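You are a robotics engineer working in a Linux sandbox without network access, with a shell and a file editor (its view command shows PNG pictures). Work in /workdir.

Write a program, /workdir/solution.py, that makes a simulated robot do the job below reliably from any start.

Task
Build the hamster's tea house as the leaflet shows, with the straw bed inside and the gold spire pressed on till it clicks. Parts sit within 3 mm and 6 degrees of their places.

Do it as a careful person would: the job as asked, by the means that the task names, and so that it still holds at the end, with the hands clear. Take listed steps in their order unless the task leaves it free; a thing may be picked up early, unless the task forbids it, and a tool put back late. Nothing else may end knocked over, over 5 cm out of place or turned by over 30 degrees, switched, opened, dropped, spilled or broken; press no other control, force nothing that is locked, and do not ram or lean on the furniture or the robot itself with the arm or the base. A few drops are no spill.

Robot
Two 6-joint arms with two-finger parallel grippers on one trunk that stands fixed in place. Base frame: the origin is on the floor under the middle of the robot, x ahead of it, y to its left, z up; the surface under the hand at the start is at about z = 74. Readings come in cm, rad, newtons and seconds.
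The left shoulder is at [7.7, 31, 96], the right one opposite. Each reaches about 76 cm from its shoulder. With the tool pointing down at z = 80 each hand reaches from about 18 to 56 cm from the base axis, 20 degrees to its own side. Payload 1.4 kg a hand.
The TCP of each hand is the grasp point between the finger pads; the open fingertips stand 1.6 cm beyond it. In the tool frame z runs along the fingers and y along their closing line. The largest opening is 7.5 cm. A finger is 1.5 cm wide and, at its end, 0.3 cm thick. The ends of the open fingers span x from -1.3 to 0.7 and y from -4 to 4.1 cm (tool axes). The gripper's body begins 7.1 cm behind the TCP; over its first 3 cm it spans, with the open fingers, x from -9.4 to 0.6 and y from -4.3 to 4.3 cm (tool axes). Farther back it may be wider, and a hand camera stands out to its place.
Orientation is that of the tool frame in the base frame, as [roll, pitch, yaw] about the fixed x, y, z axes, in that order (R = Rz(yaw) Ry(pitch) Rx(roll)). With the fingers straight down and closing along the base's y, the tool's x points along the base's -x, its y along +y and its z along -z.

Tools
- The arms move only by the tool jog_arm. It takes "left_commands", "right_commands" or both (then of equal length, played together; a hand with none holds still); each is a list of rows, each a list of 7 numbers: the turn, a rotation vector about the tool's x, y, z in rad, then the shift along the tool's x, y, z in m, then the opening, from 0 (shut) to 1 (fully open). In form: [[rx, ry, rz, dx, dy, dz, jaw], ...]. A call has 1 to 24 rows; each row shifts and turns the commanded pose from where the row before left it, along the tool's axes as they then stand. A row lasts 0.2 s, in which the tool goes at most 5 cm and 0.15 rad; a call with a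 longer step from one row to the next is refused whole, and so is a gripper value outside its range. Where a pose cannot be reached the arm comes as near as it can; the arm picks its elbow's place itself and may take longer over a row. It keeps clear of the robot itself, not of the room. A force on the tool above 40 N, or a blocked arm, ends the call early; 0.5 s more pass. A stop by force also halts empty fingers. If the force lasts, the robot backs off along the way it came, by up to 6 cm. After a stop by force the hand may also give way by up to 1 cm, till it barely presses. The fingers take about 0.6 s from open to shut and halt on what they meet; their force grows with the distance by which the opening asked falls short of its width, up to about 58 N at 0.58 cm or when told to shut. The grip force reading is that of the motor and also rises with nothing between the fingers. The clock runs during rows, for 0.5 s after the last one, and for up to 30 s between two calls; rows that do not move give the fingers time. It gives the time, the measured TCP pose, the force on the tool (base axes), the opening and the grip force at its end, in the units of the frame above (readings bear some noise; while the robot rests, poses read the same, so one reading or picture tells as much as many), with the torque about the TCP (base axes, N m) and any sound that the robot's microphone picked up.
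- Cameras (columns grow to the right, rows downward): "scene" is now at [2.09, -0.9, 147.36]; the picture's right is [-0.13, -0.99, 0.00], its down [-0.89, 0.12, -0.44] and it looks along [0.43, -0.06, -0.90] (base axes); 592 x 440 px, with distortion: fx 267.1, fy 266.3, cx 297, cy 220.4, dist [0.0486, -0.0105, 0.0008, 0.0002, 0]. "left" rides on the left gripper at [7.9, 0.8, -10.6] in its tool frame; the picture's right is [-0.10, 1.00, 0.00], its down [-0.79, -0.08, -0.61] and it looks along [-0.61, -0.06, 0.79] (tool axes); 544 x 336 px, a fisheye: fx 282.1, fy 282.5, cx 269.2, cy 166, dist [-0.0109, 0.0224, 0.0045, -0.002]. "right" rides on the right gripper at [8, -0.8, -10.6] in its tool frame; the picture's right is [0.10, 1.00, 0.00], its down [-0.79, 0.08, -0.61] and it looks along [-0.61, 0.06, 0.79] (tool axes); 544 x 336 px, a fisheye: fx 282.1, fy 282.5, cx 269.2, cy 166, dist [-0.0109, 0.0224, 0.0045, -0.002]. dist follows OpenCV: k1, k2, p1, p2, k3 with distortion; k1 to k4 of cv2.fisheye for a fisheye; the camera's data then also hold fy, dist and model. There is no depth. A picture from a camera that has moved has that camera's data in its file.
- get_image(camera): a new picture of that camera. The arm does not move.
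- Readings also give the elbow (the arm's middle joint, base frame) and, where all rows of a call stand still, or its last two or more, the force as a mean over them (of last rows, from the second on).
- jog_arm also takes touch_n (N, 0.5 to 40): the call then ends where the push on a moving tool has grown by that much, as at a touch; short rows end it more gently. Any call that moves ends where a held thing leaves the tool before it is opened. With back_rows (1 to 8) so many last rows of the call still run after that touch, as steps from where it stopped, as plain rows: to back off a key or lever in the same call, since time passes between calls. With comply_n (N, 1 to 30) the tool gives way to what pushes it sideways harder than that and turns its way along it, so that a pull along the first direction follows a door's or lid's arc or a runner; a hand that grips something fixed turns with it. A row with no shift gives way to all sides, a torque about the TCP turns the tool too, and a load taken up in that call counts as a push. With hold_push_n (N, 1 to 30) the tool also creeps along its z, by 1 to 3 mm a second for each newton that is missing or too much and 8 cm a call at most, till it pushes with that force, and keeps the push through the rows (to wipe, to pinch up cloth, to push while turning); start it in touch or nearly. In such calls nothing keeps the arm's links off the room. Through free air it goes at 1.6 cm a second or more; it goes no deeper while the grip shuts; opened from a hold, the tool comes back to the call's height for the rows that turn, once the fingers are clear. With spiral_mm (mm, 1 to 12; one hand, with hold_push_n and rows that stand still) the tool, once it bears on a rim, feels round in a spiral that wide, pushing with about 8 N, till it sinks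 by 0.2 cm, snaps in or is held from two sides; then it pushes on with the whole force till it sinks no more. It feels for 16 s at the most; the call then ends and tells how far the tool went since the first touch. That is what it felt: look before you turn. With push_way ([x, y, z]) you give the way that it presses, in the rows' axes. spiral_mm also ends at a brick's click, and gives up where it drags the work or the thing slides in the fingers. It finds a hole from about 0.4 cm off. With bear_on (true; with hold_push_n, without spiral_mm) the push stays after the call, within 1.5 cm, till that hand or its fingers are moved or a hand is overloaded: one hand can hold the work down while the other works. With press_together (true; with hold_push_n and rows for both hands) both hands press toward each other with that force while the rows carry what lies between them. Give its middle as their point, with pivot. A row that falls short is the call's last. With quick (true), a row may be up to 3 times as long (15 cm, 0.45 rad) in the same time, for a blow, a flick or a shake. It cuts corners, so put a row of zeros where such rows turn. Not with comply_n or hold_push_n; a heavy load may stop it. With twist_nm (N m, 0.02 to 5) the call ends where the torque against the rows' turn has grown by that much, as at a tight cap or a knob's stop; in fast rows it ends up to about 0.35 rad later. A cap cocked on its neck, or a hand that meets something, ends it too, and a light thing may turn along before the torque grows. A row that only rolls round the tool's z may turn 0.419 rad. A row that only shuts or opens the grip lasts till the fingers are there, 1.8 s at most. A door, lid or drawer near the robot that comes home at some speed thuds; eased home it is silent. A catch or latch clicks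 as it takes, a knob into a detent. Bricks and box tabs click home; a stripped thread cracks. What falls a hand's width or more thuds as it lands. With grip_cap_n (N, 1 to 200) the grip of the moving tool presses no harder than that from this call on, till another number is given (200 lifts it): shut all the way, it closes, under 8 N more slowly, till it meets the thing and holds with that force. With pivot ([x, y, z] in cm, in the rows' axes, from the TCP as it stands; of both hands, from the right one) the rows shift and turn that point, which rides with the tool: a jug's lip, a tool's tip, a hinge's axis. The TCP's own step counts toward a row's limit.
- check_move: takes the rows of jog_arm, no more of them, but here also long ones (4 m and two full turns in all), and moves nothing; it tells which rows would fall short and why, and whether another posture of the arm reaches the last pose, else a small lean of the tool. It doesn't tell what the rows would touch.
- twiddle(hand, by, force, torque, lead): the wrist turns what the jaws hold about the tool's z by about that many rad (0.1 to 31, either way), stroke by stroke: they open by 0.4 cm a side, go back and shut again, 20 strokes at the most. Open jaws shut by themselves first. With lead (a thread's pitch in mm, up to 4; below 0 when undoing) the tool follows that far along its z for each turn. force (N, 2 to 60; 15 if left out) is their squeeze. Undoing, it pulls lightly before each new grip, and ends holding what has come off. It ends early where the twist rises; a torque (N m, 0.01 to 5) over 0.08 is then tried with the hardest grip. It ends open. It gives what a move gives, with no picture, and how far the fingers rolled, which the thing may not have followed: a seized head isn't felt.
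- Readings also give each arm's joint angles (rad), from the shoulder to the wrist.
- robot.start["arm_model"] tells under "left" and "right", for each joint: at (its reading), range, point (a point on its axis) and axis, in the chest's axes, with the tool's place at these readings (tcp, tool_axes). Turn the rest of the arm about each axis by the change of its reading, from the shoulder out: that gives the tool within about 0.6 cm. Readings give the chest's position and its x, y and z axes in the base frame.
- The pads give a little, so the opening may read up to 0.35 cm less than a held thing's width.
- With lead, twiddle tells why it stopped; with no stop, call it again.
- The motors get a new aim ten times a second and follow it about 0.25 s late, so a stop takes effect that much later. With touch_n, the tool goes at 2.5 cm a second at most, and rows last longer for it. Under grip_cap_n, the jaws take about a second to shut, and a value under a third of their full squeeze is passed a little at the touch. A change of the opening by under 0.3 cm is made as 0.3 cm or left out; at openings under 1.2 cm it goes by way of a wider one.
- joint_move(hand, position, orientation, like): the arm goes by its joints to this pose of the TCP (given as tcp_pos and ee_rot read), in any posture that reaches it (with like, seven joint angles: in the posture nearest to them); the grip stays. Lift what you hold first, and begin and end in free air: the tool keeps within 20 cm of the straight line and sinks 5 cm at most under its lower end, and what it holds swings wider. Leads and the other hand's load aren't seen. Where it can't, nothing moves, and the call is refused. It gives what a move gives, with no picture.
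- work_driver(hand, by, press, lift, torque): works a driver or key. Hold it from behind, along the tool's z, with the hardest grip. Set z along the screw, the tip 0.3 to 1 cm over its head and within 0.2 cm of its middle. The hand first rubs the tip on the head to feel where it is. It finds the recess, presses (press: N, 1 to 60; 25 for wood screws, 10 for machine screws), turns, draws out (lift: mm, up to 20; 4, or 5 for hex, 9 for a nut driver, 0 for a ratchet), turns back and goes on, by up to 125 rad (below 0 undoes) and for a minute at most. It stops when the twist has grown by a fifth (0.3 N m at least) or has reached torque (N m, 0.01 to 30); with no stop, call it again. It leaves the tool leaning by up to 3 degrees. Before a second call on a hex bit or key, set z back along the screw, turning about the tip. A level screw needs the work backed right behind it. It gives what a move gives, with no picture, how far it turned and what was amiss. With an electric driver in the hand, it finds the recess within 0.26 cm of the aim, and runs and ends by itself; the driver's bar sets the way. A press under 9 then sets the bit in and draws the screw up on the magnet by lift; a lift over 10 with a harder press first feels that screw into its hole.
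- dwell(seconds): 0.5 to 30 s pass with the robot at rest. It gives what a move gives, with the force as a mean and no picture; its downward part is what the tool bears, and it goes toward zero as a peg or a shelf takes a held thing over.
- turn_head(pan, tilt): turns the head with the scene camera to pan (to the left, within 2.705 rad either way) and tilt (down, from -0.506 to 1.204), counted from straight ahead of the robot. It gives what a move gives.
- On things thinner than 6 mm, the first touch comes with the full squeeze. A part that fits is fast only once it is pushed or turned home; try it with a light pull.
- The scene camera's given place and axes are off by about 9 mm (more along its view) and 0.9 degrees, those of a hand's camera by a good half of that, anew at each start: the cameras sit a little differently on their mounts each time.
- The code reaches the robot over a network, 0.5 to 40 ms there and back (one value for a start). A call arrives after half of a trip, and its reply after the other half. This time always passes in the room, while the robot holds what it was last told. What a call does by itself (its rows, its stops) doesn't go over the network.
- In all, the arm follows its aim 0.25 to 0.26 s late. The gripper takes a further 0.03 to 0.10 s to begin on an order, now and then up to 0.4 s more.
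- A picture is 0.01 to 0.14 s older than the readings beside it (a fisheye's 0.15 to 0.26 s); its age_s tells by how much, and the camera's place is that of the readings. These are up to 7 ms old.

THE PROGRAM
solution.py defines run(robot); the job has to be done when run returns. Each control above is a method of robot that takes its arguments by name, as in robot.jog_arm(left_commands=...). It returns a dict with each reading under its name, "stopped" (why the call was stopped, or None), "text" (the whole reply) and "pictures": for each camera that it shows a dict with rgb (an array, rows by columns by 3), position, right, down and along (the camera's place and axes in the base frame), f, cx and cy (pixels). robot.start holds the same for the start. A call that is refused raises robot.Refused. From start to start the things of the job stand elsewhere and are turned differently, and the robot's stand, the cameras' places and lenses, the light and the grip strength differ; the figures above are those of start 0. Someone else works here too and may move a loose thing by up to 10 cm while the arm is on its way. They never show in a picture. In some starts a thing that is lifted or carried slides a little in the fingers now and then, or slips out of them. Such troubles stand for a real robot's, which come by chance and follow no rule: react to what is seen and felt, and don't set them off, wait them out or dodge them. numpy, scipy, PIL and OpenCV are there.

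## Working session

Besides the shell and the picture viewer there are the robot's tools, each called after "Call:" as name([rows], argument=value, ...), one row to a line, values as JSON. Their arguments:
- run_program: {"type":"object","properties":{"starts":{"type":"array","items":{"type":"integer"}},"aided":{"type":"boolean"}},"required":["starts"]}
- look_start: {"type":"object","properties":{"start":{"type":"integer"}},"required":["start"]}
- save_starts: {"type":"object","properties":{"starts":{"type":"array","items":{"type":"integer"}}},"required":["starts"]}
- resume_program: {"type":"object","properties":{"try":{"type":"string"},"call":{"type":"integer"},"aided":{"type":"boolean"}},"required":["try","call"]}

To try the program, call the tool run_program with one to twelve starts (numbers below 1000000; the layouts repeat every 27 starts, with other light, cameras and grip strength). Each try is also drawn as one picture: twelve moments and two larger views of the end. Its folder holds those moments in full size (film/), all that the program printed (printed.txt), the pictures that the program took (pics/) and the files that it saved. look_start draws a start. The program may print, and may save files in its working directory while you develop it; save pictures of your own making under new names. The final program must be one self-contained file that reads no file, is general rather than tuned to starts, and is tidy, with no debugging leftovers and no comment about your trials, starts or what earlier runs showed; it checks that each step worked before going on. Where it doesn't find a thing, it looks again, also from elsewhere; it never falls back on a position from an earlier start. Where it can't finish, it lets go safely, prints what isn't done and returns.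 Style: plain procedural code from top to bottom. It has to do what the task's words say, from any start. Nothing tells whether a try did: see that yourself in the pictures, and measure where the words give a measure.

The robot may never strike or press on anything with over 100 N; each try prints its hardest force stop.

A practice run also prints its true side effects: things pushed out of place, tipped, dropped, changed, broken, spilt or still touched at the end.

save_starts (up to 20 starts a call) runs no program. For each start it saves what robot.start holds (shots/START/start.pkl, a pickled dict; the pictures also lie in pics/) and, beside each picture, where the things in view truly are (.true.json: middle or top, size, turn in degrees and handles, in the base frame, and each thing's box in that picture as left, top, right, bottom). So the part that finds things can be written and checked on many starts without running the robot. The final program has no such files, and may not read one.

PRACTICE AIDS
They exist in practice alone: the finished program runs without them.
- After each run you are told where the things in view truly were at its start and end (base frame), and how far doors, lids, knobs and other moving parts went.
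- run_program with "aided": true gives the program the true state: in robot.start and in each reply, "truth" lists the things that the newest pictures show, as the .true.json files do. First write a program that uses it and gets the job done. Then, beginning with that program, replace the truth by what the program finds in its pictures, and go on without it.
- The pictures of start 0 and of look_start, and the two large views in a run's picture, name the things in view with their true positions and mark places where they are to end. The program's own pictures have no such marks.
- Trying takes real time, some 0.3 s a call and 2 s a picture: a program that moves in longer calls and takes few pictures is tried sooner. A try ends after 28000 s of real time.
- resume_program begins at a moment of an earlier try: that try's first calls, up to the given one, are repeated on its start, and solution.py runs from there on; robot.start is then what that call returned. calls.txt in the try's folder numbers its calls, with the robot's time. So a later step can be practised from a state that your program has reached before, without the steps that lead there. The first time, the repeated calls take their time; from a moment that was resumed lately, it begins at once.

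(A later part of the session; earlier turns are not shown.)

```bash
cd /workdir && cat lim.py && python3 build.py lim.py && cat sm.sh lg.sh ed.py && sed -n 1,242p src/p4_arm.py
```

```text
DEV['limit'] = 12000
2255 lines
#!/bin/bash
# sm.sh RUN : calls per step and troubles
for d in runs/$1*; do echo -n "${d##*start}: "; awk '/=====/{n=substr($1,2)+0; if(p!="") printf "%d%s ", n-p, (k>1?"(x" k ")":""); p=n; k=0} /\] lowered/{k++} /TROUBLE|STOP|REFUSED/{t=t "\n      " substr($0,1,110)} END{print "| real " r t} /===== end/{r=$(NF-2)}' $d/log.txt | head -${2:-8}; done
#!/bin/bash
# lg.sh RUN from to [exclude pattern]
awk -F'[][]' -v a=$2 -v b=$3 '/^\[[0-9]+\]/{on=($2+0>=a && $2+0<=b)} on' runs/$1*/log.txt | grep -v "guess\|  camera\|${4:-  miss}" | sed 's/np.float64//g; s/array//g; s/  */ /g; s/\[ /[/g; s/ \]/]/g; s/[(),]//g' | cut -c1-${5:-170}
def edit(name):
    import glob
    return E(glob.glob('/workdir/src/%s*.py'%name)[0])
class E:
    def __init__(s,p): s.p=p; s.s=open(p).read()
    def sub(s,a,b):
        assert s.s.count(a)==1,(s.s.count(a),a); s.s=s.s.replace(a,b); return s.save()
    def span(s,a,b,new):
        i=s.s.index(a); j=s.s.index(b,i+1) if b else len(s.s); s.s=s.s[:i]+new+s.s[j:]; return s.save()
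    def func(s,name,new):
        import re
        m=re.search(r'^def %s\(.*?(?=^\S|\Z)'%name,s.s,re.S|re.M) if False else None
        i=s.s.index('def %s('%name); lines=s.s[i:].split('\n'); k=1
        while k<len(lines) and (lines[k]=='' or lines[k][0]==' '): k+=1
        s.s=s.s[:i]+(new.strip('\n')+'\n\n\n' if new else '')+'\n'.join(lines[k:]); return s.save()
    def save(s): open(s.p,'w').write(s.s); return s
# ---------------------------------------------------------------- where the hands truly are

FRICTION = np.array([10, 24, 19, 18, 16, 16]) * 1e-3  # how far a joint trails its command
# An arm's faults: joint offsets, the place of its foot, the tool's turn and shift, and the sag of four joints.
FAULTS = np.r_[[0.04] * 6, [1.5] * 3, [0.01] * 3, [0.3] * 3, [0.015] * 4]
DRIFT = np.r_[[0.003] * 6, [0.04] * 3, [0.002] * 3, [0.03] * 3, [0] * 4]


class Trouble(Exception):
    """A step has not worked."""


def read_pose(reply, name):
    return Rotation.from_euler('xyz', reply[name + '_ee_rot']).as_matrix(), np.array(reply[name + '_tcp_pos'], float)


def camera_pose(picture):
    axes = np.array([picture['right'], picture['down'], picture['along']]).T
    return Rotation.from_matrix(axes).as_matrix(), np.array(picture['position'], float)


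def new_arm(start, name, side):
    foot = np.array([6, 30 * side, 96.0])
    R, t = read_pose(start, name)
    q = inverse(R, t - foot)[0]
    tool = node()
    return dict(name=name, side=side, foot=foot, q=q, aim=(R, t - foot), push=np.zeros(6), jaw=1.0, held=None,
                width=0.0, lag=np.array([FRICTION, FRICTION]), stick=1.3 * np.array([FRICTION, FRICTION]),
                fault=np.zeros(19), doubt=np.diag(FAULTS ** 2), tool=tool, seen_at=q, barred=[],
                eye=node(*chain(undo((R, t)), camera_pose(start['pictures'][name])), parent=tool),
                fingers=[node(model=m, parent=tool) for m in FINGERS],
                body=[node(model=m, parent=tool) for m in KNUCKLES + [PALM]])


def other(arm):
    return S['arms'][arm is S['arms'][0]]


def free_arms():
    return [arm for arm in S['arms'] if arm['held'] is None]


def bending(q, fault):
    _, lean, elbow, wrist, swing, _ = q.T
    fore, pitch, none = np.sin(lean + elbow - CRANK), lean + elbow + wrist, 0 * lean
    levers = [none, np.sin(lean) + 0.7 * fore, fore, np.sin(pitch), np.sin(swing) * np.cos(pitch), none]
    return fault[:6] + np.array(levers).T * [0, *fault[15:], 0]


def tool_pose(arm, q, fault=None):
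    """The tool's pose in the board's frame at these joint readings."""
    fault = arm['fault'] if fault is None else fault
    R, t = forward(q + bending(q, fault))
    return R @ rotm(fault[9:12]), arm['foot'] + fault[6:9] + t + R @ fault[12:15]


def joints_for(arm, pose):
    """The joint readings that put the tool in a pose, and the room (about cm) that is left to the arm's limits."""
    fault = arm['fault']
    R = pose[0] @ rotm(-fault[9:12])
    bent, stretch = inverse(R, pose[1] - R @ fault[12:15] - arm['foot'] - fault[6:9])
    q = bent - bending(bent - bending(bent, fault), fault)
    return q, np.minimum(stretch, 20 * np.minimum(q - Q_LOW, Q_HIGH - q).min(-1))


def difference(goal, pose, point=np.zeros(3)):
    """The shift of a point of the tool, and the turn, that lead from a pose to the goal."""
    return np.r_[goal[1] - pose[1] + (goal[0] - pose[0]) @ point, rotv(goal[0] @ pose[0].T)]


def uncertainty(arm):
    """How the tool's pose depends on the faults, the faults' covariance after the last moves, and the pose's."""
    q, fault = arm['q'], arm['fault']
    pose = tool_pose(arm, q)
    slopes = np.array([difference(tool_pose(arm, q, fault + 1e-4 * axis), pose) for axis in np.eye(19)]).T * 1e4
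    doubt = arm['doubt'] + np.diag(DRIFT ** 2) * np.clip(np.abs(q - arm['seen_at']).max() * 5, 0.3, 1.5)
    return slopes, doubt, slopes @ doubt @ slopes.T


def learn(arm):
    """Takes the tool's pose, as just fitted to a picture, into the estimate of the arm's faults (a Kalman step)."""
    slopes, doubt, expected = uncertainty(arm)
    gain = doubt @ slopes.T @ np.linalg.inv(expected)
    for _ in range(3):
        arm['fault'] = arm['fault'] + gain @ difference(world(arm['tool']), tool_pose(arm, arm['q']))
    arm['doubt'] = doubt - gain @ slopes @ doubt + gain @ arm['tool']['cover'] @ gain.T
    arm['seen_at'] = arm['q']


def take_readings(reply):
    S['reply'] = reply
    for arm in S['arms']:
        R, t = read_pose(reply, arm['name'])
        arm['q'] = inverse(R, t - arm['foot'])[0]
        arm['tool']['R'], arm['tool']['t'] = tool_pose(arm, arm['q'])
        arm['gap'] = reply[arm['name'] + '_finger_gap']
        for piece, side in zip(arm['fingers'] + arm['body'], SIGNS * 2):
            piece['t'] = side * arm['gap'] / 2 * Y


# ---------------------------------------------------------------- moving the arms

def holding(arm):
    return -0.45 < arm['gap'] - arm['width'] < 0.25 and arm['gap'] > 0.12


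def anchor(arm):
    """Sets the commanded pose to where the arm is. After that it is known, as rows only ever add to it."""
    R, t = forward(arm['q'])
    try:
        take_readings(S['robot'].joint_move(hand=arm['name'], position=(t + arm['foot']).tolist(),
                                            orientation=Rotation.from_matrix(R).as_euler('xyz').tolist(),
                                            like=list(S['reply'][arm['name'] + '_joint angles'])))
    except S['robot'].Refused:
        return
    arm['aim'], arm['push'] = (R, t), np.zeros(6)


def command(arm, targets, **options):
    """Sends joint targets, a row or more for each. Tells whether they were all played."""
    rows = []
    R0, t0 = arm['aim']
    for q in targets:
        R, t = forward(np.clip(q, Q_LOW, Q_HIGH))
        count = int(max(np.linalg.norm(rotv(R0.T @ R)) / 0.145, np.linalg.norm(t - t0) / 4.8)) + 1
        for left in range(count, 0, -1):  # the robot takes rows to four decimals
            turn, shift = np.round(rotv(R0.T @ R) / left, 4), np.round((t - t0) @ R0 / left / 100, 4)
            rows.append([*turn.tolist(), *shift.tolist(), float(arm['jaw'])])
            R0, t0 = R0 @ rotm(turn), t0 + R0 @ shift * 100
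    for first in range(0, len(rows), 24):
        reply = S['robot'].jog_arm(**{arm['name'] + '_commands': rows[first:first + 24]}, **options)
        take_readings(reply)
        S['heard'] += str(reply.get('heard'))
        if reply['stopped'] or 'out of reach' in reply['text']:
            log('STOP', arm['name'], reply['stopped'], [l for l in reply['text'].split('\n') if 'reach' in l])  #D
            arm['aim'] = forward(arm['q'])
            anchor(arm)
            break
    else:
        arm['aim'] = R0, t0
    if arm['held'] is not None and not holding(arm):
        raise Trouble('the %s has slipped from the fingers' % arm['held']['kind']['name'])
    return arm['aim'][1] is t0


def lag_for(arm, step):
    return np.sign(step) * np.where(step > 0, arm['lag'][1], arm['lag'][0])


def follow(arm, path):
    """Runs through a path of joint readings, each joint led by as much as it trails."""
    targets, last, lead, run_up = [], arm['q'], np.zeros(6), np.zeros(6)
    for q in path:
        step = q - last
        run_up = np.where(step * run_up > 0, run_up + step, step)
        lead = np.where(np.abs(run_up) > 2e-3, lag_for(arm, step), 0)
        targets.append(q + lead)
        last = q
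    if not command(arm, targets + targets[-1:] * 2 + [path[-1]]):
        return False
    for j in np.flatnonzero(np.abs(run_up) > 0.03):
        way = int(run_up[j] > 0)
        trailed = (targets[-1][j] - arm['q'][j]) * np.sign(run_up[j])
        arm['lag'][way, j] += 0.4 * (np.clip(trailed, 0.3 * FRICTION[j], 1.7 * FRICTION[j]) - arm['lag'][way, j])
    arm['push'] = np.zeros(6)
    log(arm['name'], 'follow', len(path), 'dq', ((arm['q'] - path[-1]) * 1e3).round(), 't', arm['tool']['t'].round(2))  #D
    return True


def rest(arm, rows=2):
    """Takes the strain off the joints, so that they stand still."""
    arm['push'] = np.zeros(6)
    return command(arm, [arm['q']] * rows)


def set_jaws(arm, opening, **options):
    arm['jaw'] = min(opening / 7.5, 1.0)
    arm['push'] = np.zeros(6)
    command(arm, [arm['q']] * (5 if opening else 11), **options)


def joint_slopes(arm, point):
    """How a point of the tool shifts, and how the tool turns, with each joint."""
    pose = tool_pose(arm, arm['q'])
    return np.array([difference(tool_pose(arm, arm['q'] + 1e-4 * axis), pose, point) for axis in np.eye(6)]).T * 1e4


def joint_step(arm, goal, point, slack):
    """The step of as few and as light joints as will bring a point of the tool within slack of the goal.
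    Slack is sideways (cm), along the shoulder's arc (cm of height), in lean and in yaw (degrees)."""
    pose, slopes = tool_pose(arm, arm['q']), joint_slopes(arm, point)
    scale = np.diag([slack[0], slack[0], 0, *np.radians([slack[2], slack[2], slack[3]])])
    scale[:, 2] = slopes[:, 1] / slopes[2, 1] * slack[1]
    slopes, miss = np.linalg.solve(scale, slopes), np.linalg.solve(scale, difference(goal, pose, point))
    step = np.zeros(6)
    if np.abs(miss).max() > 1:
        for joints in ([1], [3, 4], [3, 4, 5], [1, 3, 4, 5], [0, 1, 3, 4, 5], [1, 2, 3, 4, 5], [0, 1, 2, 3, 4, 5]):
            step[:] = 0
            step[joints] = np.linalg.lstsq(slopes[:, joints], miss, rcond=None)[0]
            if np.abs(miss - slopes @ step).max() < 0.75:
                break
        effect = np.abs(slopes * step).max(0)
        step[effect < min(0.4, effect.max())] = 0
    log('    miss', miss.round(1), 'step', (step * 1e3).round(), 'push', (arm['push'] * 1e3).round())  #D
    return step


def nudge(arm, step, hardest):
    """Commands a small step. A joint that friction has held back gets pushed a little harder each time."""
    way = np.sign(step)
    push = np.where(way == np.sign(arm['push']), np.abs(arm['push']) + 2e-3, 0.8 * np.abs(lag_for(arm, step)))
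    arm['push'] = way * np.minimum(push, hardest * FRICTION)
    if not command(arm, [arm['q'] + step + arm['push']] * 2):
        raise Trouble('the arm was stopped')


def tap(arm, step):
    """Moves joints by a small step with a short pulse, which ends before a joint that breaks free can run on."""
    before, way = arm['q'], np.sign(step)
    step = np.abs(step) * 0.014 / max(np.abs(step).max(), 0.014)
    sides = (way > 0).astype(int), np.arange(6)
    arm['push'] = np.zeros(6)
    if not command(arm, [before + way * (arm['stick'][sides] + step / 0.5), before]):
        raise Trouble('the arm was stopped')
    short = np.clip(step - way * (arm['q'] - before), -0.006, 0.006) * np.abs(way)
    arm['stick'][sides] = np.clip(arm['stick'][sides] + 0.8 * short, 0.5 * FRICTION, 3 * FRICTION)


def trim(arm, goal, point, slack, tries=12):
    """Brings a point of the tool to rest within slack of the goal, in free air."""
    arm['stick'][1, 1] = min(arm['stick'][1, 1], 1.8 * FRICTION[1])  # too hard a tap downward would strike what is below
    for _ in range(tries):
        step = joint_step(arm, goal, point, slack)
        if not step.any():
            return True
        if np.abs(step).max() < 0.03:
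            tap(arm, step)
        elif not follow(arm, [arm['q'] + step * share for share in (0.4, 0.8, 1)]):
            raise Trouble('the arm was stopped')
    return False
```

Call:
run_program(starts=[273,276,279])

```text
start 273: the program ran to its end; ended at 1295 s after 958 calls; force stops 0; side effects: none; picture: runs/035_start273/film.png
truly, at the start (base frame, cm): straw bed block middle [31.1, 2.4, 75.8], turned -162.0 degrees; grooved corner post middle [59.1, 19.0, 80.3], turned -90.0 degrees; grooved corner post middle [59.1, 24.8, 80.3], turned -90.0 degrees; grooved corner post middle [59.1, 30.6, 80.3], turned -90.0 degrees; grooved corner post middle [59.1, 36.4, 80.3], turned -90.0 degrees; paper-paned wall middle [52.5, 31.0, 79.2], turned -90.0 degrees; round-window wall middle [39.1, 23.5, 79.2], turned -90.0 degrees; round-window wall middle [39.1, 34.5, 79.2], turned -90.0 degrees; doorway wall middle [46.5, 22.5, 79.2], turned -90.0 degrees; wide lower roof middle [53.5, -19.0, 77.1], turned -90.0 degrees; red upper storey middle [42.4, -40.0, 76.9], turned -73.0 degrees; pointed top roof middle [35.2, -17.4, 78.2], turned -180.0 degrees; veranda railing middle [44.8, -31.5, 77.5], turned -90.0 degrees; veranda railing middle [39.3, -31.5, 77.5], turned -90.0 degrees; gold roof spire middle [49.8, -31.5, 76.4], turned -72.0 degrees; tea house floor middle [47.3, 1.0, 76.4], turned -90.0 degrees
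truly, at the end (base frame, cm): straw bed block middle [48.9, 1.0, 77.5], turned 90.0 degrees; grooved corner post middle [53.0, -4.4, 80.5], turned -90.0 degrees; grooved corner post middle [44.6, -4.4, 80.5], turned -90.0 degrees; grooved corner post middle [53.0, 6.4, 80.5], turned -90.0 degrees; grooved corner post middle [44.6, 6.4, 80.5], turned -90.0 degrees; paper-paned wall middle [53.0, 1.0, 80.4], turned -90.0 degrees; round-window wall middle [48.8, -4.4, 80.4], turned 0.0 degrees; doorway wall middle [44.6, 0.9, 80.4], turned -90.0 degrees; wide lower roof middle [48.7, 1.0, 84.8], turned -90.0 degrees; red upper storey middle [48.7, 1.0, 86.4], turned 0.0 degrees; pointed top roof middle [48.7, 0.9, 89.9], turned -90.0 degrees; veranda railing middle [40.6, 6.0, 77.7], turned -90.0 degrees; veranda railing middle [40.6, -4.0, 77.7], turned -90.0 degrees; gold roof spire middle [48.7, 0.9, 93.2], turned -50.0 degrees
The tea house is built.

start 276: the program ran to its end; ended at 1657 s after 1145 calls; force stops 0; side effects: none; picture: runs/035_start276/film.png
truly, at the start (base frame, cm): straw bed block middle [21.8, 23.3, 76.1], turned 127.0 degrees; grooved corner post middle [49.1, 9.0, 80.3], turned -90.0 degrees; grooved corner post middle [49.1, 14.8, 80.3], turned -90.0 degrees; grooved corner post middle [49.1, 20.6, 80.3], turned -90.0 degrees; grooved corner post middle [49.1, 26.4, 80.3], turned -90.0 degrees; paper-paned wall middle [42.5, 21.0, 79.2], turned -90.0 degrees; round-window wall middle [29.1, 13.5, 79.2], turned -90.0 degrees; round-window wall middle [29.1, 24.5, 79.2], turned -90.0 degrees; doorway wall middle [36.5, 12.5, 79.2], turned -90.0 degrees; wide lower roof middle [43.5, -29.0, 77.1],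 turned -90.0 degrees; red upper storey middle [43.1, -45.0, 77.5], turned -48.0 degrees; pointed top roof middle [26.5, -22.9, 78.2], turned 10.0 degrees; veranda railing middle [34.8, -41.5, 77.5], turned -90.0 degrees; veranda railing middle [29.3, -41.5, 77.5], turned -90.0 degrees; gold roof spire middle [53.8, -33.6, 74.6], turned -144.0 degrees; tea house floor middle [37.3, -9.0, 76.4], turned -90.0 degrees
truly, at the end (base frame, cm): straw bed block middle [38.8, -8.9, 77.5], turned -89.0 degrees; grooved corner post middle [43.1, -14.3, 80.5], turned -180.0 degrees; grooved corner post middle [34.7, -14.4, 80.5], turned -180.0 degrees; grooved corner post middle [43.0, -3.5, 80.5], turned -180.0 degrees; grooved corner post middle [34.6, -3.6, 80.5], turned -180.0 degrees; round-window wall middle [38.9, -14.4, 80.4], turned -180.0 degrees; doorway wall middle [34.7, -9.0, 80.4], turned -90.0 degrees; wide lower roof middle [38.9, -8.9, 84.8], turned -90.0 degrees; red upper storey middle [38.9, -8.9, 86.4], turned 0.0 degrees; pointed top roof middle [38.9, -8.8, 89.9], turned -180.0 degrees; veranda railing middle [30.6, -4.0, 77.7], turned 90.0 degrees; veranda railing middle [30.7, -14.0, 77.7], turned 90.0 degrees; gold roof spire middle [38.9, -8.8, 93.2], turned -158.0 degrees; tea house floor middle [37.3, -9.0, 76.4], turned -90.0 degrees; tea house kit board middle [37.3, -9.0, 75.4], turned -90.0 degrees
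The tea house is built.

start 279: the program ran to its end; ended at 1511 s after 1127 calls; force stops 0; side effects: none; picture: runs/035_start279/film.png
truly, at the start (base frame, cm): straw bed block middle [33.9, 11.0, 76.3], turned 124.0 degrees; grooved corner post middle [59.1, 9.0, 80.3], turned -90.0 degrees; grooved corner post middle [59.1, 14.8, 80.3], turned -90.0 degrees; grooved corner post middle [59.1, 20.6, 80.3], turned -90.0 degrees; grooved corner post middle [59.1, 26.4, 80.3], turned -90.0 degrees; paper-paned wall middle [52.5, 21.0, 79.2], turned -90.0 degrees; round-window wall middle [39.1, 13.5, 79.2], turned -90.0 degrees; round-window wall middle [39.1, 24.5, 79.2], turned -90.0 degrees; doorway wall middle [46.5, 12.5, 79.2], turned -90.0 degrees; wide lower roof middle [57.9, -46.4, 76.8], turned 77.0 degrees; red upper storey middle [42.5, -50.4, 76.7], turned -82.0 degrees; pointed top roof middle [38.8, -25.5, 78.2], turned -90.0 degrees; veranda railing middle [44.8, -41.5, 77.5], turned -90.0 degrees; veranda railing middle [39.3, -41.5, 77.5], turned -90.0 degrees; gold roof spire middle [34.2, -18.8, 76.4], turned 11.0 degrees; tea house floor middle [47.3, -9.0, 76.4], turned -90.0 degrees
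truly, at the end (base frame, cm): straw bed block middle [48.7, -8.9, 77.5], turned 90.0 degrees; grooved corner post middle [53.0, -14.4, 80.5], turned -90.0 degrees; grooved corner post middle [44.6, -14.4, 80.5], turned 180.0 degrees; grooved corner post middle [53.0, -3.6, 80.5], turned -90.0 degrees; grooved corner post middle [44.6, -3.6, 80.5], turned -90.0 degrees; round-window wall middle [48.8, -14.4, 80.4], turned 180.0 degrees; round-window wall middle [48.8, -3.5, 80.4], turned 0.0 degrees; doorway wall middle [44.6, -9.0, 80.4], turned -90.0 degrees; wide lower roof middle [48.8, -9.0, 84.8], turned 90.0 degrees; red upper storey middle [48.8, -9.0, 86.4], turned 0.0 degrees; pointed top roof middle [48.7, -9.0, 89.9], turned -90.0 degrees; veranda railing middle [40.6, -3.9, 77.7], turned 90.0 degrees; veranda railing middle [40.6, -13.9, 77.7], turned 90.0 degrees; gold roof spire middle [48.7, -9.0, 93.2], turned 139.0 degrees
The tea house is built.
```

```bash
cd /workdir && cat src/p6_see.py
```

```text
# ---------------------------------------------------------------- looking

MAT_COLOUR = np.array([82, 105, 85.0])


def make_view(picture, camera, parent):
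    """A picture on a camera's node, scaled so that the lit mat has its usual colour."""
    rgb = picture['rgb'].astype(np.float32)
    soft = cv2.GaussianBlur(rgb, (0, 0), 1.5)[::2, ::2].reshape(-1, 3)
    warm, blue = np.log((soft[:, [0, 2]] + 8) / (soft[:, [1]] + 8)).T
    mat = soft[(warm < -0.1) & (np.abs(blue + 0.2) < 0.25) & (soft[:, 1] > 28)]
    if len(mat) > 600:
        S['gain'][camera] = MAT_COLOUR / np.median(mat[mat[:, 1] >= np.median(mat[:, 1])], axis=0)
    rgb *= S['gain'].get(camera, 1)
    lens, maps = {key: picture.get(key) for key in ('f', 'fy', 'cx', 'cy', 'dist', 'model')}, colour_maps(rgb)
    if S['parts']['spire'][0]['parent'] is not None:  # the spire mirrors the fingers that hold it
        maps[GOLD] = np.maximum(maps[GOLD], maps[HAND])
    return dict(node(parent=parent), lens=lens, rgb=rgb, maps=maps)


def take_view(camera, parent):
    return make_view(S['robot'].get_image(camera=camera)['pictures'][camera], camera, parent)


def sights():
    """All that can be seen or can hide something."""
    return S['things'] + S['room'][:1] + [piece for arm in S['arms'] for piece in arm['fingers'] + arm['body']]


def landmarks():
    return [thing for thing in S['things'] if thing['fixed']]


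def share_met(lines, things, wanted):
    """The share of these things' outlines that lay on edges of the pictures."""
    if lines is None:
        return 0.0
    numbers = [k for k, thing in enumerate(things) if any(thing is w for w in wanted)]
    mine = np.isin(lines['number'], numbers) & lines['clear']
    return lines['met'][mine].sum() / (mine.sum() + 3)


def calibrate(arm, views):
    """Finds how the camera sits on its hand, from the fingers' outlines. Tells how well they fit."""
    eye, pieces = arm['eye'], arm['fingers'] + arm['body']
    R, t, best = eye['R'], eye['t'], (-1, None)
    for offset in [(0, 0, 0)] + [(x, y, z) for x, y in ((0, 0), (0, 0.6), (0, -0.6), (0.6, 0), (-0.6, 0)) for z in (0.9, -0.9)]:
        eye['R'], eye['t'] = R, t + R @ offset
        loosen(eye, leeway(0.45, 0.6), eye['t'])
        lines = fit([(view, pieces, arm['fingers']) for view in views], [eye], 24)
        share = share_met(lines, pieces, pieces)
        log('mount', arm['name'], offset, share, eye['t'] - t, rotv(eye['R'] @ R.T) * 57)  #D
        if share > best[0]:
            best = share, dict(eye)
        if share > 0.78:
            break
    eye.update(best[1])
    snap(views, lines, 'mount')  #D
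    return best[0]


def fit_widening(mover, views, wanted, spread, pivot, reach, spacing, widths=(1, 1.6, 2.5, 4)):
    """Moves a thing, or a camera's carrier, till the wanted things fit the pictures, searching wider while they fit poorly."""
    things, start, best = sights(), (mover['R'], mover['t']), (-1, None)
    for wider in widths:
        mover['R'], mover['t'] = start
        loosen(mover, wider * spread, pivot)
        share = share_met(fit([(view, things, wanted) for view in views], [mover], min(int(wider * reach), 70), spacing), things, wanted)
        log('    widen', len(wanted), wider, reach, share, mover['step'])  #D
        if share > best[0] + 0.07:
            best = share, dict(mover)
        if share > 0.6:
            break
    mover.update(best[1])
    return best[0]


def find_board(picture):
    """The board's pose in the robot's frame, from a picture of the scene camera, whose node is put in place too."""
    camera = S['scene']
    camera['R'], camera['t'] = read = camera_pose(picture)
    view = make_view(picture, 'scene', camera)
    flat = np.stack(np.meshgrid(np.arange(0, 100, 0.5), np.arange(-90, 90, 0.5), [MAT_HEIGHT]), -1)[:, :, 0]
    most = 0
    for yaw in np.radians(np.arange(-20, 21, 2)):
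        pixels = project(view, flat @ rz(yaw).T)
        green = lookup(view['maps'][GREEN], pixels) * inside(view, pixels)
        green = cv2.GaussianBlur(cv2.blur(green, (int(4 * MAT[0]), int(4 * MAT[1]))), (0, 0), 2)
        if green.max() > most:
            most, board = green.max(), (rz(yaw), rz(yaw) @ flat.reshape(-1, 3)[green.argmax()])
    if most < 0.2:
        return None
    camera['R'], camera['t'] = chain(undo(board), read)
    share = fit_widening(camera, [view], landmarks(), leeway(1.2, 1.2), np.zeros(3), 8, 5)
    log('board', most, share, show(board))  #D
    R, t = chain(read, undo(world(camera)))
    sight = t - read[1]
    return (rz(rotv(R)[2]), t + sight * (MAT_HEIGHT - t[2]) / sight[2]) if share > 0.35 else None


def scene_view():
    view = take_view('scene', S['scene'])
    fit([(view, sights(), landmarks())], [loosen(S['scene'], leeway(0.1, 0.1), np.zeros(3))], 4)
    return view


def find_leaflet(view):
    """Notes the space to keep out of behind the mat: the leaflet's if that shows, else all where it might stand."""
    leaflet = node(t=(19.5, 0, TABLE_TOP), model=LEAFLET)
    things = sights() + [leaflet]
    lines = fit([(view, things, [leaflet])], [loosen(leaflet, leeway((3, 5, 0.01), (0.1, 0.1, 8)), leaflet['t'])], 40, 3)
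    log('leaflet', share_met(lines, things, [leaflet]), show(world(leaflet)))  #D
    if share_met(lines, things, [leaflet]) > 0.35:
        S['room'].append(node(*world(leaflet), leaflet_space(22.5)))
        S['backdrop'].append(leaflet)
    else:
        S['room'].append(node(t=(15.5, 0, TABLE_TOP), model=leaflet_space(36)))


def hand_view(arm):
    """A picture from a hand at rest, with the hand fitted to the landmarks."""
    view = take_view(arm['name'], arm['eye'])
    spread = np.linalg.cholesky(uncertainty(arm)[2])
    blur = view['lens']['f'] * (np.linalg.norm(spread[:3]) / 25 + np.linalg.norm(spread[3:]))
    view['share'] = fit_widening(arm['tool'], [view], landmarks(), spread, arm['tool']['t'], np.clip(1.5 * blur, 8, 50), 5)
    return view


def look(arms, part=None, spread=None, pivot=None, reach=12):
    """Finds where these hands truly are, and fits a part within its spread. Gives the views and how well the part fits."""
    rest(arms[0], 3)
    views, things, share = [hand_view(arm) for arm in arms], sights(), 0.0
    free, wanted = [arm['tool'] for arm in arms], [mark for mark in landmarks() if mark is not part]
    if part is not None:
        fit_widening(part, views, [part], spread, pivot, reach, 3, (1, 2.5))
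        free, wanted = free + [part], wanted + [part]
    lines = fit([(view, things, wanted) for view in views], free, 4, 3.5)
    snap(views, lines)  #D
    if part is not None:
        share = share_met(lines, things, [part])
    log('look', [(a['name'], round(v['share'], 2), difference(world(a['tool']), tool_pose(a, a['q'])) * [1, 1, 1, 57, 57, 57]) for a, v in zip(arms, views)])  #D
    if part is not None: log('  part', part['kind']['name'], share, part['prior'][3] @ part['step'] * [1, 1, 1, 57, 57, 57], show(world(part)))  #D
    for arm, view in zip(arms, views):
        if view['share'] > 0.3:
            learn(arm)
    return views, share


# ---------------------------------------------------------------- finding loose parts

def middle_of(part):
    R, t = world(part)
    return t + R @ part['kind']['middle']


def ground(centre, radius, things):
    """A function that gives the height of the surface under points near the centre."""
    steps = np.arange(-radius, radius + 0.2, 0.2)
    eye = np.r_[centre[:2], 600]
    rays = np.stack(np.meshgrid(steps, steps, [-600], indexing='ij'), -1).reshape(-1, 3)
    rays /= np.linalg.norm(rays, axis=1)[:, None]
    heights = np.maximum(600 + cast(things, eye, rays)[0] * rays[:, 2], TABLE_TOP).reshape(len(steps), -1)
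    return lambda points: heights[tuple(np.clip(np.round((points[:, :2] - centre[:2] + radius) / 0.2), 0, len(steps) - 1).astype(int).T)]


def stray_colour(view, sort, things):
    """A map of the pixels in the part's own colour that no known thing accounts for."""
    own = view['maps'][sort['colour']]
    pixels = np.stack(np.meshgrid(np.arange(0, own.shape[1], 2), np.arange(0, own.shape[0], 2)), -1)
    colour = cast(things + S['backdrop'], world(view)[1], rays_of(view, pixels.reshape(-1, 2)))[1].reshape(pixels.shape[:2])
    alike = [sort['colour'], HAND, WHITE] + [STRAW] * (sort is SPIRE)
    known = cv2.dilate(np.isin(colour, alike).astype(np.uint8), np.ones((3, 3), np.uint8))
    return own * (1 - cv2.resize(known, own.shape[::-1], interpolation=cv2.INTER_NEAREST))


def likely_places(view, sort, stray, count):
    """Places on the table where the stray colour gathers in a patch of the part's size."""
    flat = np.stack(np.meshgrid(np.arange(-21, 24, 0.25), np.arange(-56, 52, 0.25), [0.5 * sort['middle'][2]]), -1)[:, :, 0]
    pixels = project(view, flat)
    plan = lookup(stray, pixels) * inside(view, pixels, 0)
    size = sort['radius'] / 0.25
    patch = cv2.GaussianBlur(plan, (0, 0), 0.4 * size) - 0.7 * cv2.GaussianBlur(plan, (0, 0), size)
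    places = []
    while len(places) < count and patch.max() > 0.04:
        places.append(flat.reshape(-1, 3)[patch.argmax()])
        patch[np.linalg.norm(flat - places[-1], axis=2) < 1.2 * sort['radius']] = 0
    return places


def patch_of(view, sort, stray, place, things):
    """A grid of pixels round a place, with their rays, their colours and how far known things let them see."""
    eye = world(view)[1]
    half = 1.5 * sort['radius'] * view['lens']['f'] / np.linalg.norm(place - eye)
    pixels = project(view, place) + np.stack(np.meshgrid(*[np.linspace(-half, half, 30)] * 2), -1)
    rays, seen = rays_of(view, pixels.reshape(-1, 2)), inside(view, pixels, 0).ravel()
    return dict(eye=eye, rays=rays[seen], far=cast(things, eye, rays[seen])[0], stray=lookup(stray, pixels).ravel()[seen],
                maps=np.array([lookup(one, pixels).ravel()[seen] for one in view['maps']]))


def overlap(patch, part):
    """How well the part's colours cover those of a patch (0 to 1), and the shift that would centre them."""
    far, colour, _, _ = cast([part], patch['eye'], patch['rays'])
    shown = far < patch['far'] + 0.3
    tinted = np.flatnonzero(shown & (colour != ANY))
    own = shown & (colour == part['kind']['colour'])
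    if not own.any() or patch['stray'].sum() < 1:
        return 0.0, np.zeros(3)
    rays = np.array([patch['stray'] @ patch['rays'], patch['rays'][own].sum(0)])
    ends = rays * (middle_of(part) - patch['eye'])[2] / rays[:, 2:]
    return patch['maps'][colour[tinted], tinted].sum() / (len(tinted) + patch['stray'][~own].sum()), ends[0] - ends[1]


def lay(part, R, middle, under, downhill):
    """Lays a part, turned so, on the surface under its middle; over a step it leans till it lies lowest."""
    sort, lowest = part['kind'], np.inf
    for lean in np.arange(0, 0.75 if downhill.any() else 0.01, 0.07):
        leaned = rotm(np.cross(Z, downhill) * lean) @ R
        points = (sort['sole'] - sort['middle']) @ leaned.T + middle
        rise = (under(points) - points[:, 2]).max()
        if rise < lowest - 0.03:
            lowest, part['R'], part['t'] = rise, leaned, middle - leaned @ sort['middle'] + rise * Z


def resting_spread(part, shift, turn):
    """A part that lies level can only slide and swivel; one that leans over a step is less sure."""
    up = Z @ world(part)[0]
    level = min(abs(degrees_between(up, Z) - degrees_between(Z @ face, Z)) for face, _ in part['kind']['rests']) < 2.5
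    return leeway((shift, shift, 0.04 if level else 0.2), (0.7, 0.7, turn) if level else (4, 4, turn))


def guesses(patch, part, place, things):
    """The best matching ways for the part to rest near a place. A spire may lie close beside a step as well as over it."""
    sort, best = part['kind'], []
    under = ground(place, 2 * sort['radius'] + 1, things)
    ring = lathe((0.8 * sort['radius'], 0))
    heights = under(place + ring)
    surfaces = [(under, -unit(heights @ ring) * (np.linalg.norm(heights @ ring) > sort['radius']))]
    if sort is SPIRE and np.ptp(heights) > 0.5:
        surfaces += [(lambda points, z=z: z, np.zeros(3)) for z in (TABLE_TOP, 0) if np.abs(heights - z).min() < 0.1]
    for surface, downhill in surfaces:
        for face, turns in sort['rests']:
            found = []
            for yaw in np.arange(0, 2 * np.pi / turns - 0.01, np.pi / 12):
                middle = place
                for _ in range(3):
                    lay(part, rz(yaw) @ face, middle, surface, downhill)
                    match, shift = overlap(patch, part)
                    found.append((match, part['R'], part['t']))
                    middle = middle + shift * min(1, 0.5 * sort['radius'] / (np.linalg.norm(shift) + 1e-6))
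                found[-3:] = [max(found[-3:], key=lambda guess: guess[0])]
            best += sorted(found, key=lambda guess: -guess[0])[:max(4 // len(sort['rests']), 2)]
    return sorted(best, key=lambda guess: -guess[0])


def find_in(view, part, earlier):
    """Looks for a part all over a picture and leaves it at the best match, or as it was if that is nearly as good.
    Its outline has to fit the earlier views too, if a little to the side. Tells how good the match is (0 to 1)."""
    sort, things = part['kind'], [thing for thing in sights() if thing is not part]
    solid = [thing for thing in S['things'] if thing is not part and thing['parent'] is None]
    stray, before = stray_colour(view, sort, things), dict(part)
    best, earlier = (0.0, part['R'], part['t']), [loosen(one, leeway(0.5, 0.1), one['t']) for one in earlier]
    for place in likely_places(view, sort, stray, 3):
        patch = patch_of(view, sort, stray, place, things)
        tries = [(overlap(patch, before)[0], *world(before))] + guesses(patch, part, place, solid)
        for number, (first, part['R'], part['t']) in enumerate(tries):
            if first > 0.2 and first > 0.6 * best[0]:
                loosen(part, resting_spread(part, 0.5, 8), middle_of(part))
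                for one in earlier:
                    set_step(one, np.zeros(6))
                reach = int(np.clip(view['lens']['f'] / np.linalg.norm(place - patch['eye']), 6, 16))
                lines = fit([(one, things + [part], [part]) for one in (view, *earlier)], [part, *earlier], reach, 2.5)
                merit = (overlap(patch, part)[0] + share_met(lines, things + [part], [part])) / 2
                merit += 0.05 * (number == 0 and not earlier)
                log('    guess', sort['name'], place, first, merit, show(world(part)))  #D
                if merit > best[0]:
                    best = merit, part['R'], part['t']
    merit, part['R'], part['t'] = best
    if sort is STOREY:  # its ends look alike: the top is where it was before, or else where toppling off the mat takes it
        outward = unit(part['t'] - np.clip(part['t'], (4 - MAT[0], 4 - MAT[1], -9), (MAT[0] - 4, MAT[1] - 4, 9)))
        if part['R'][:, 2] @ (before['R'][:, 2] + 0.5 * outward) < 0:
            part['R'], part['t'] = chain(world(part), (DOWN, 2 * sort['middle']))
    log('find', sort['name'], merit, show(world(part)))  #D
    return merit
```

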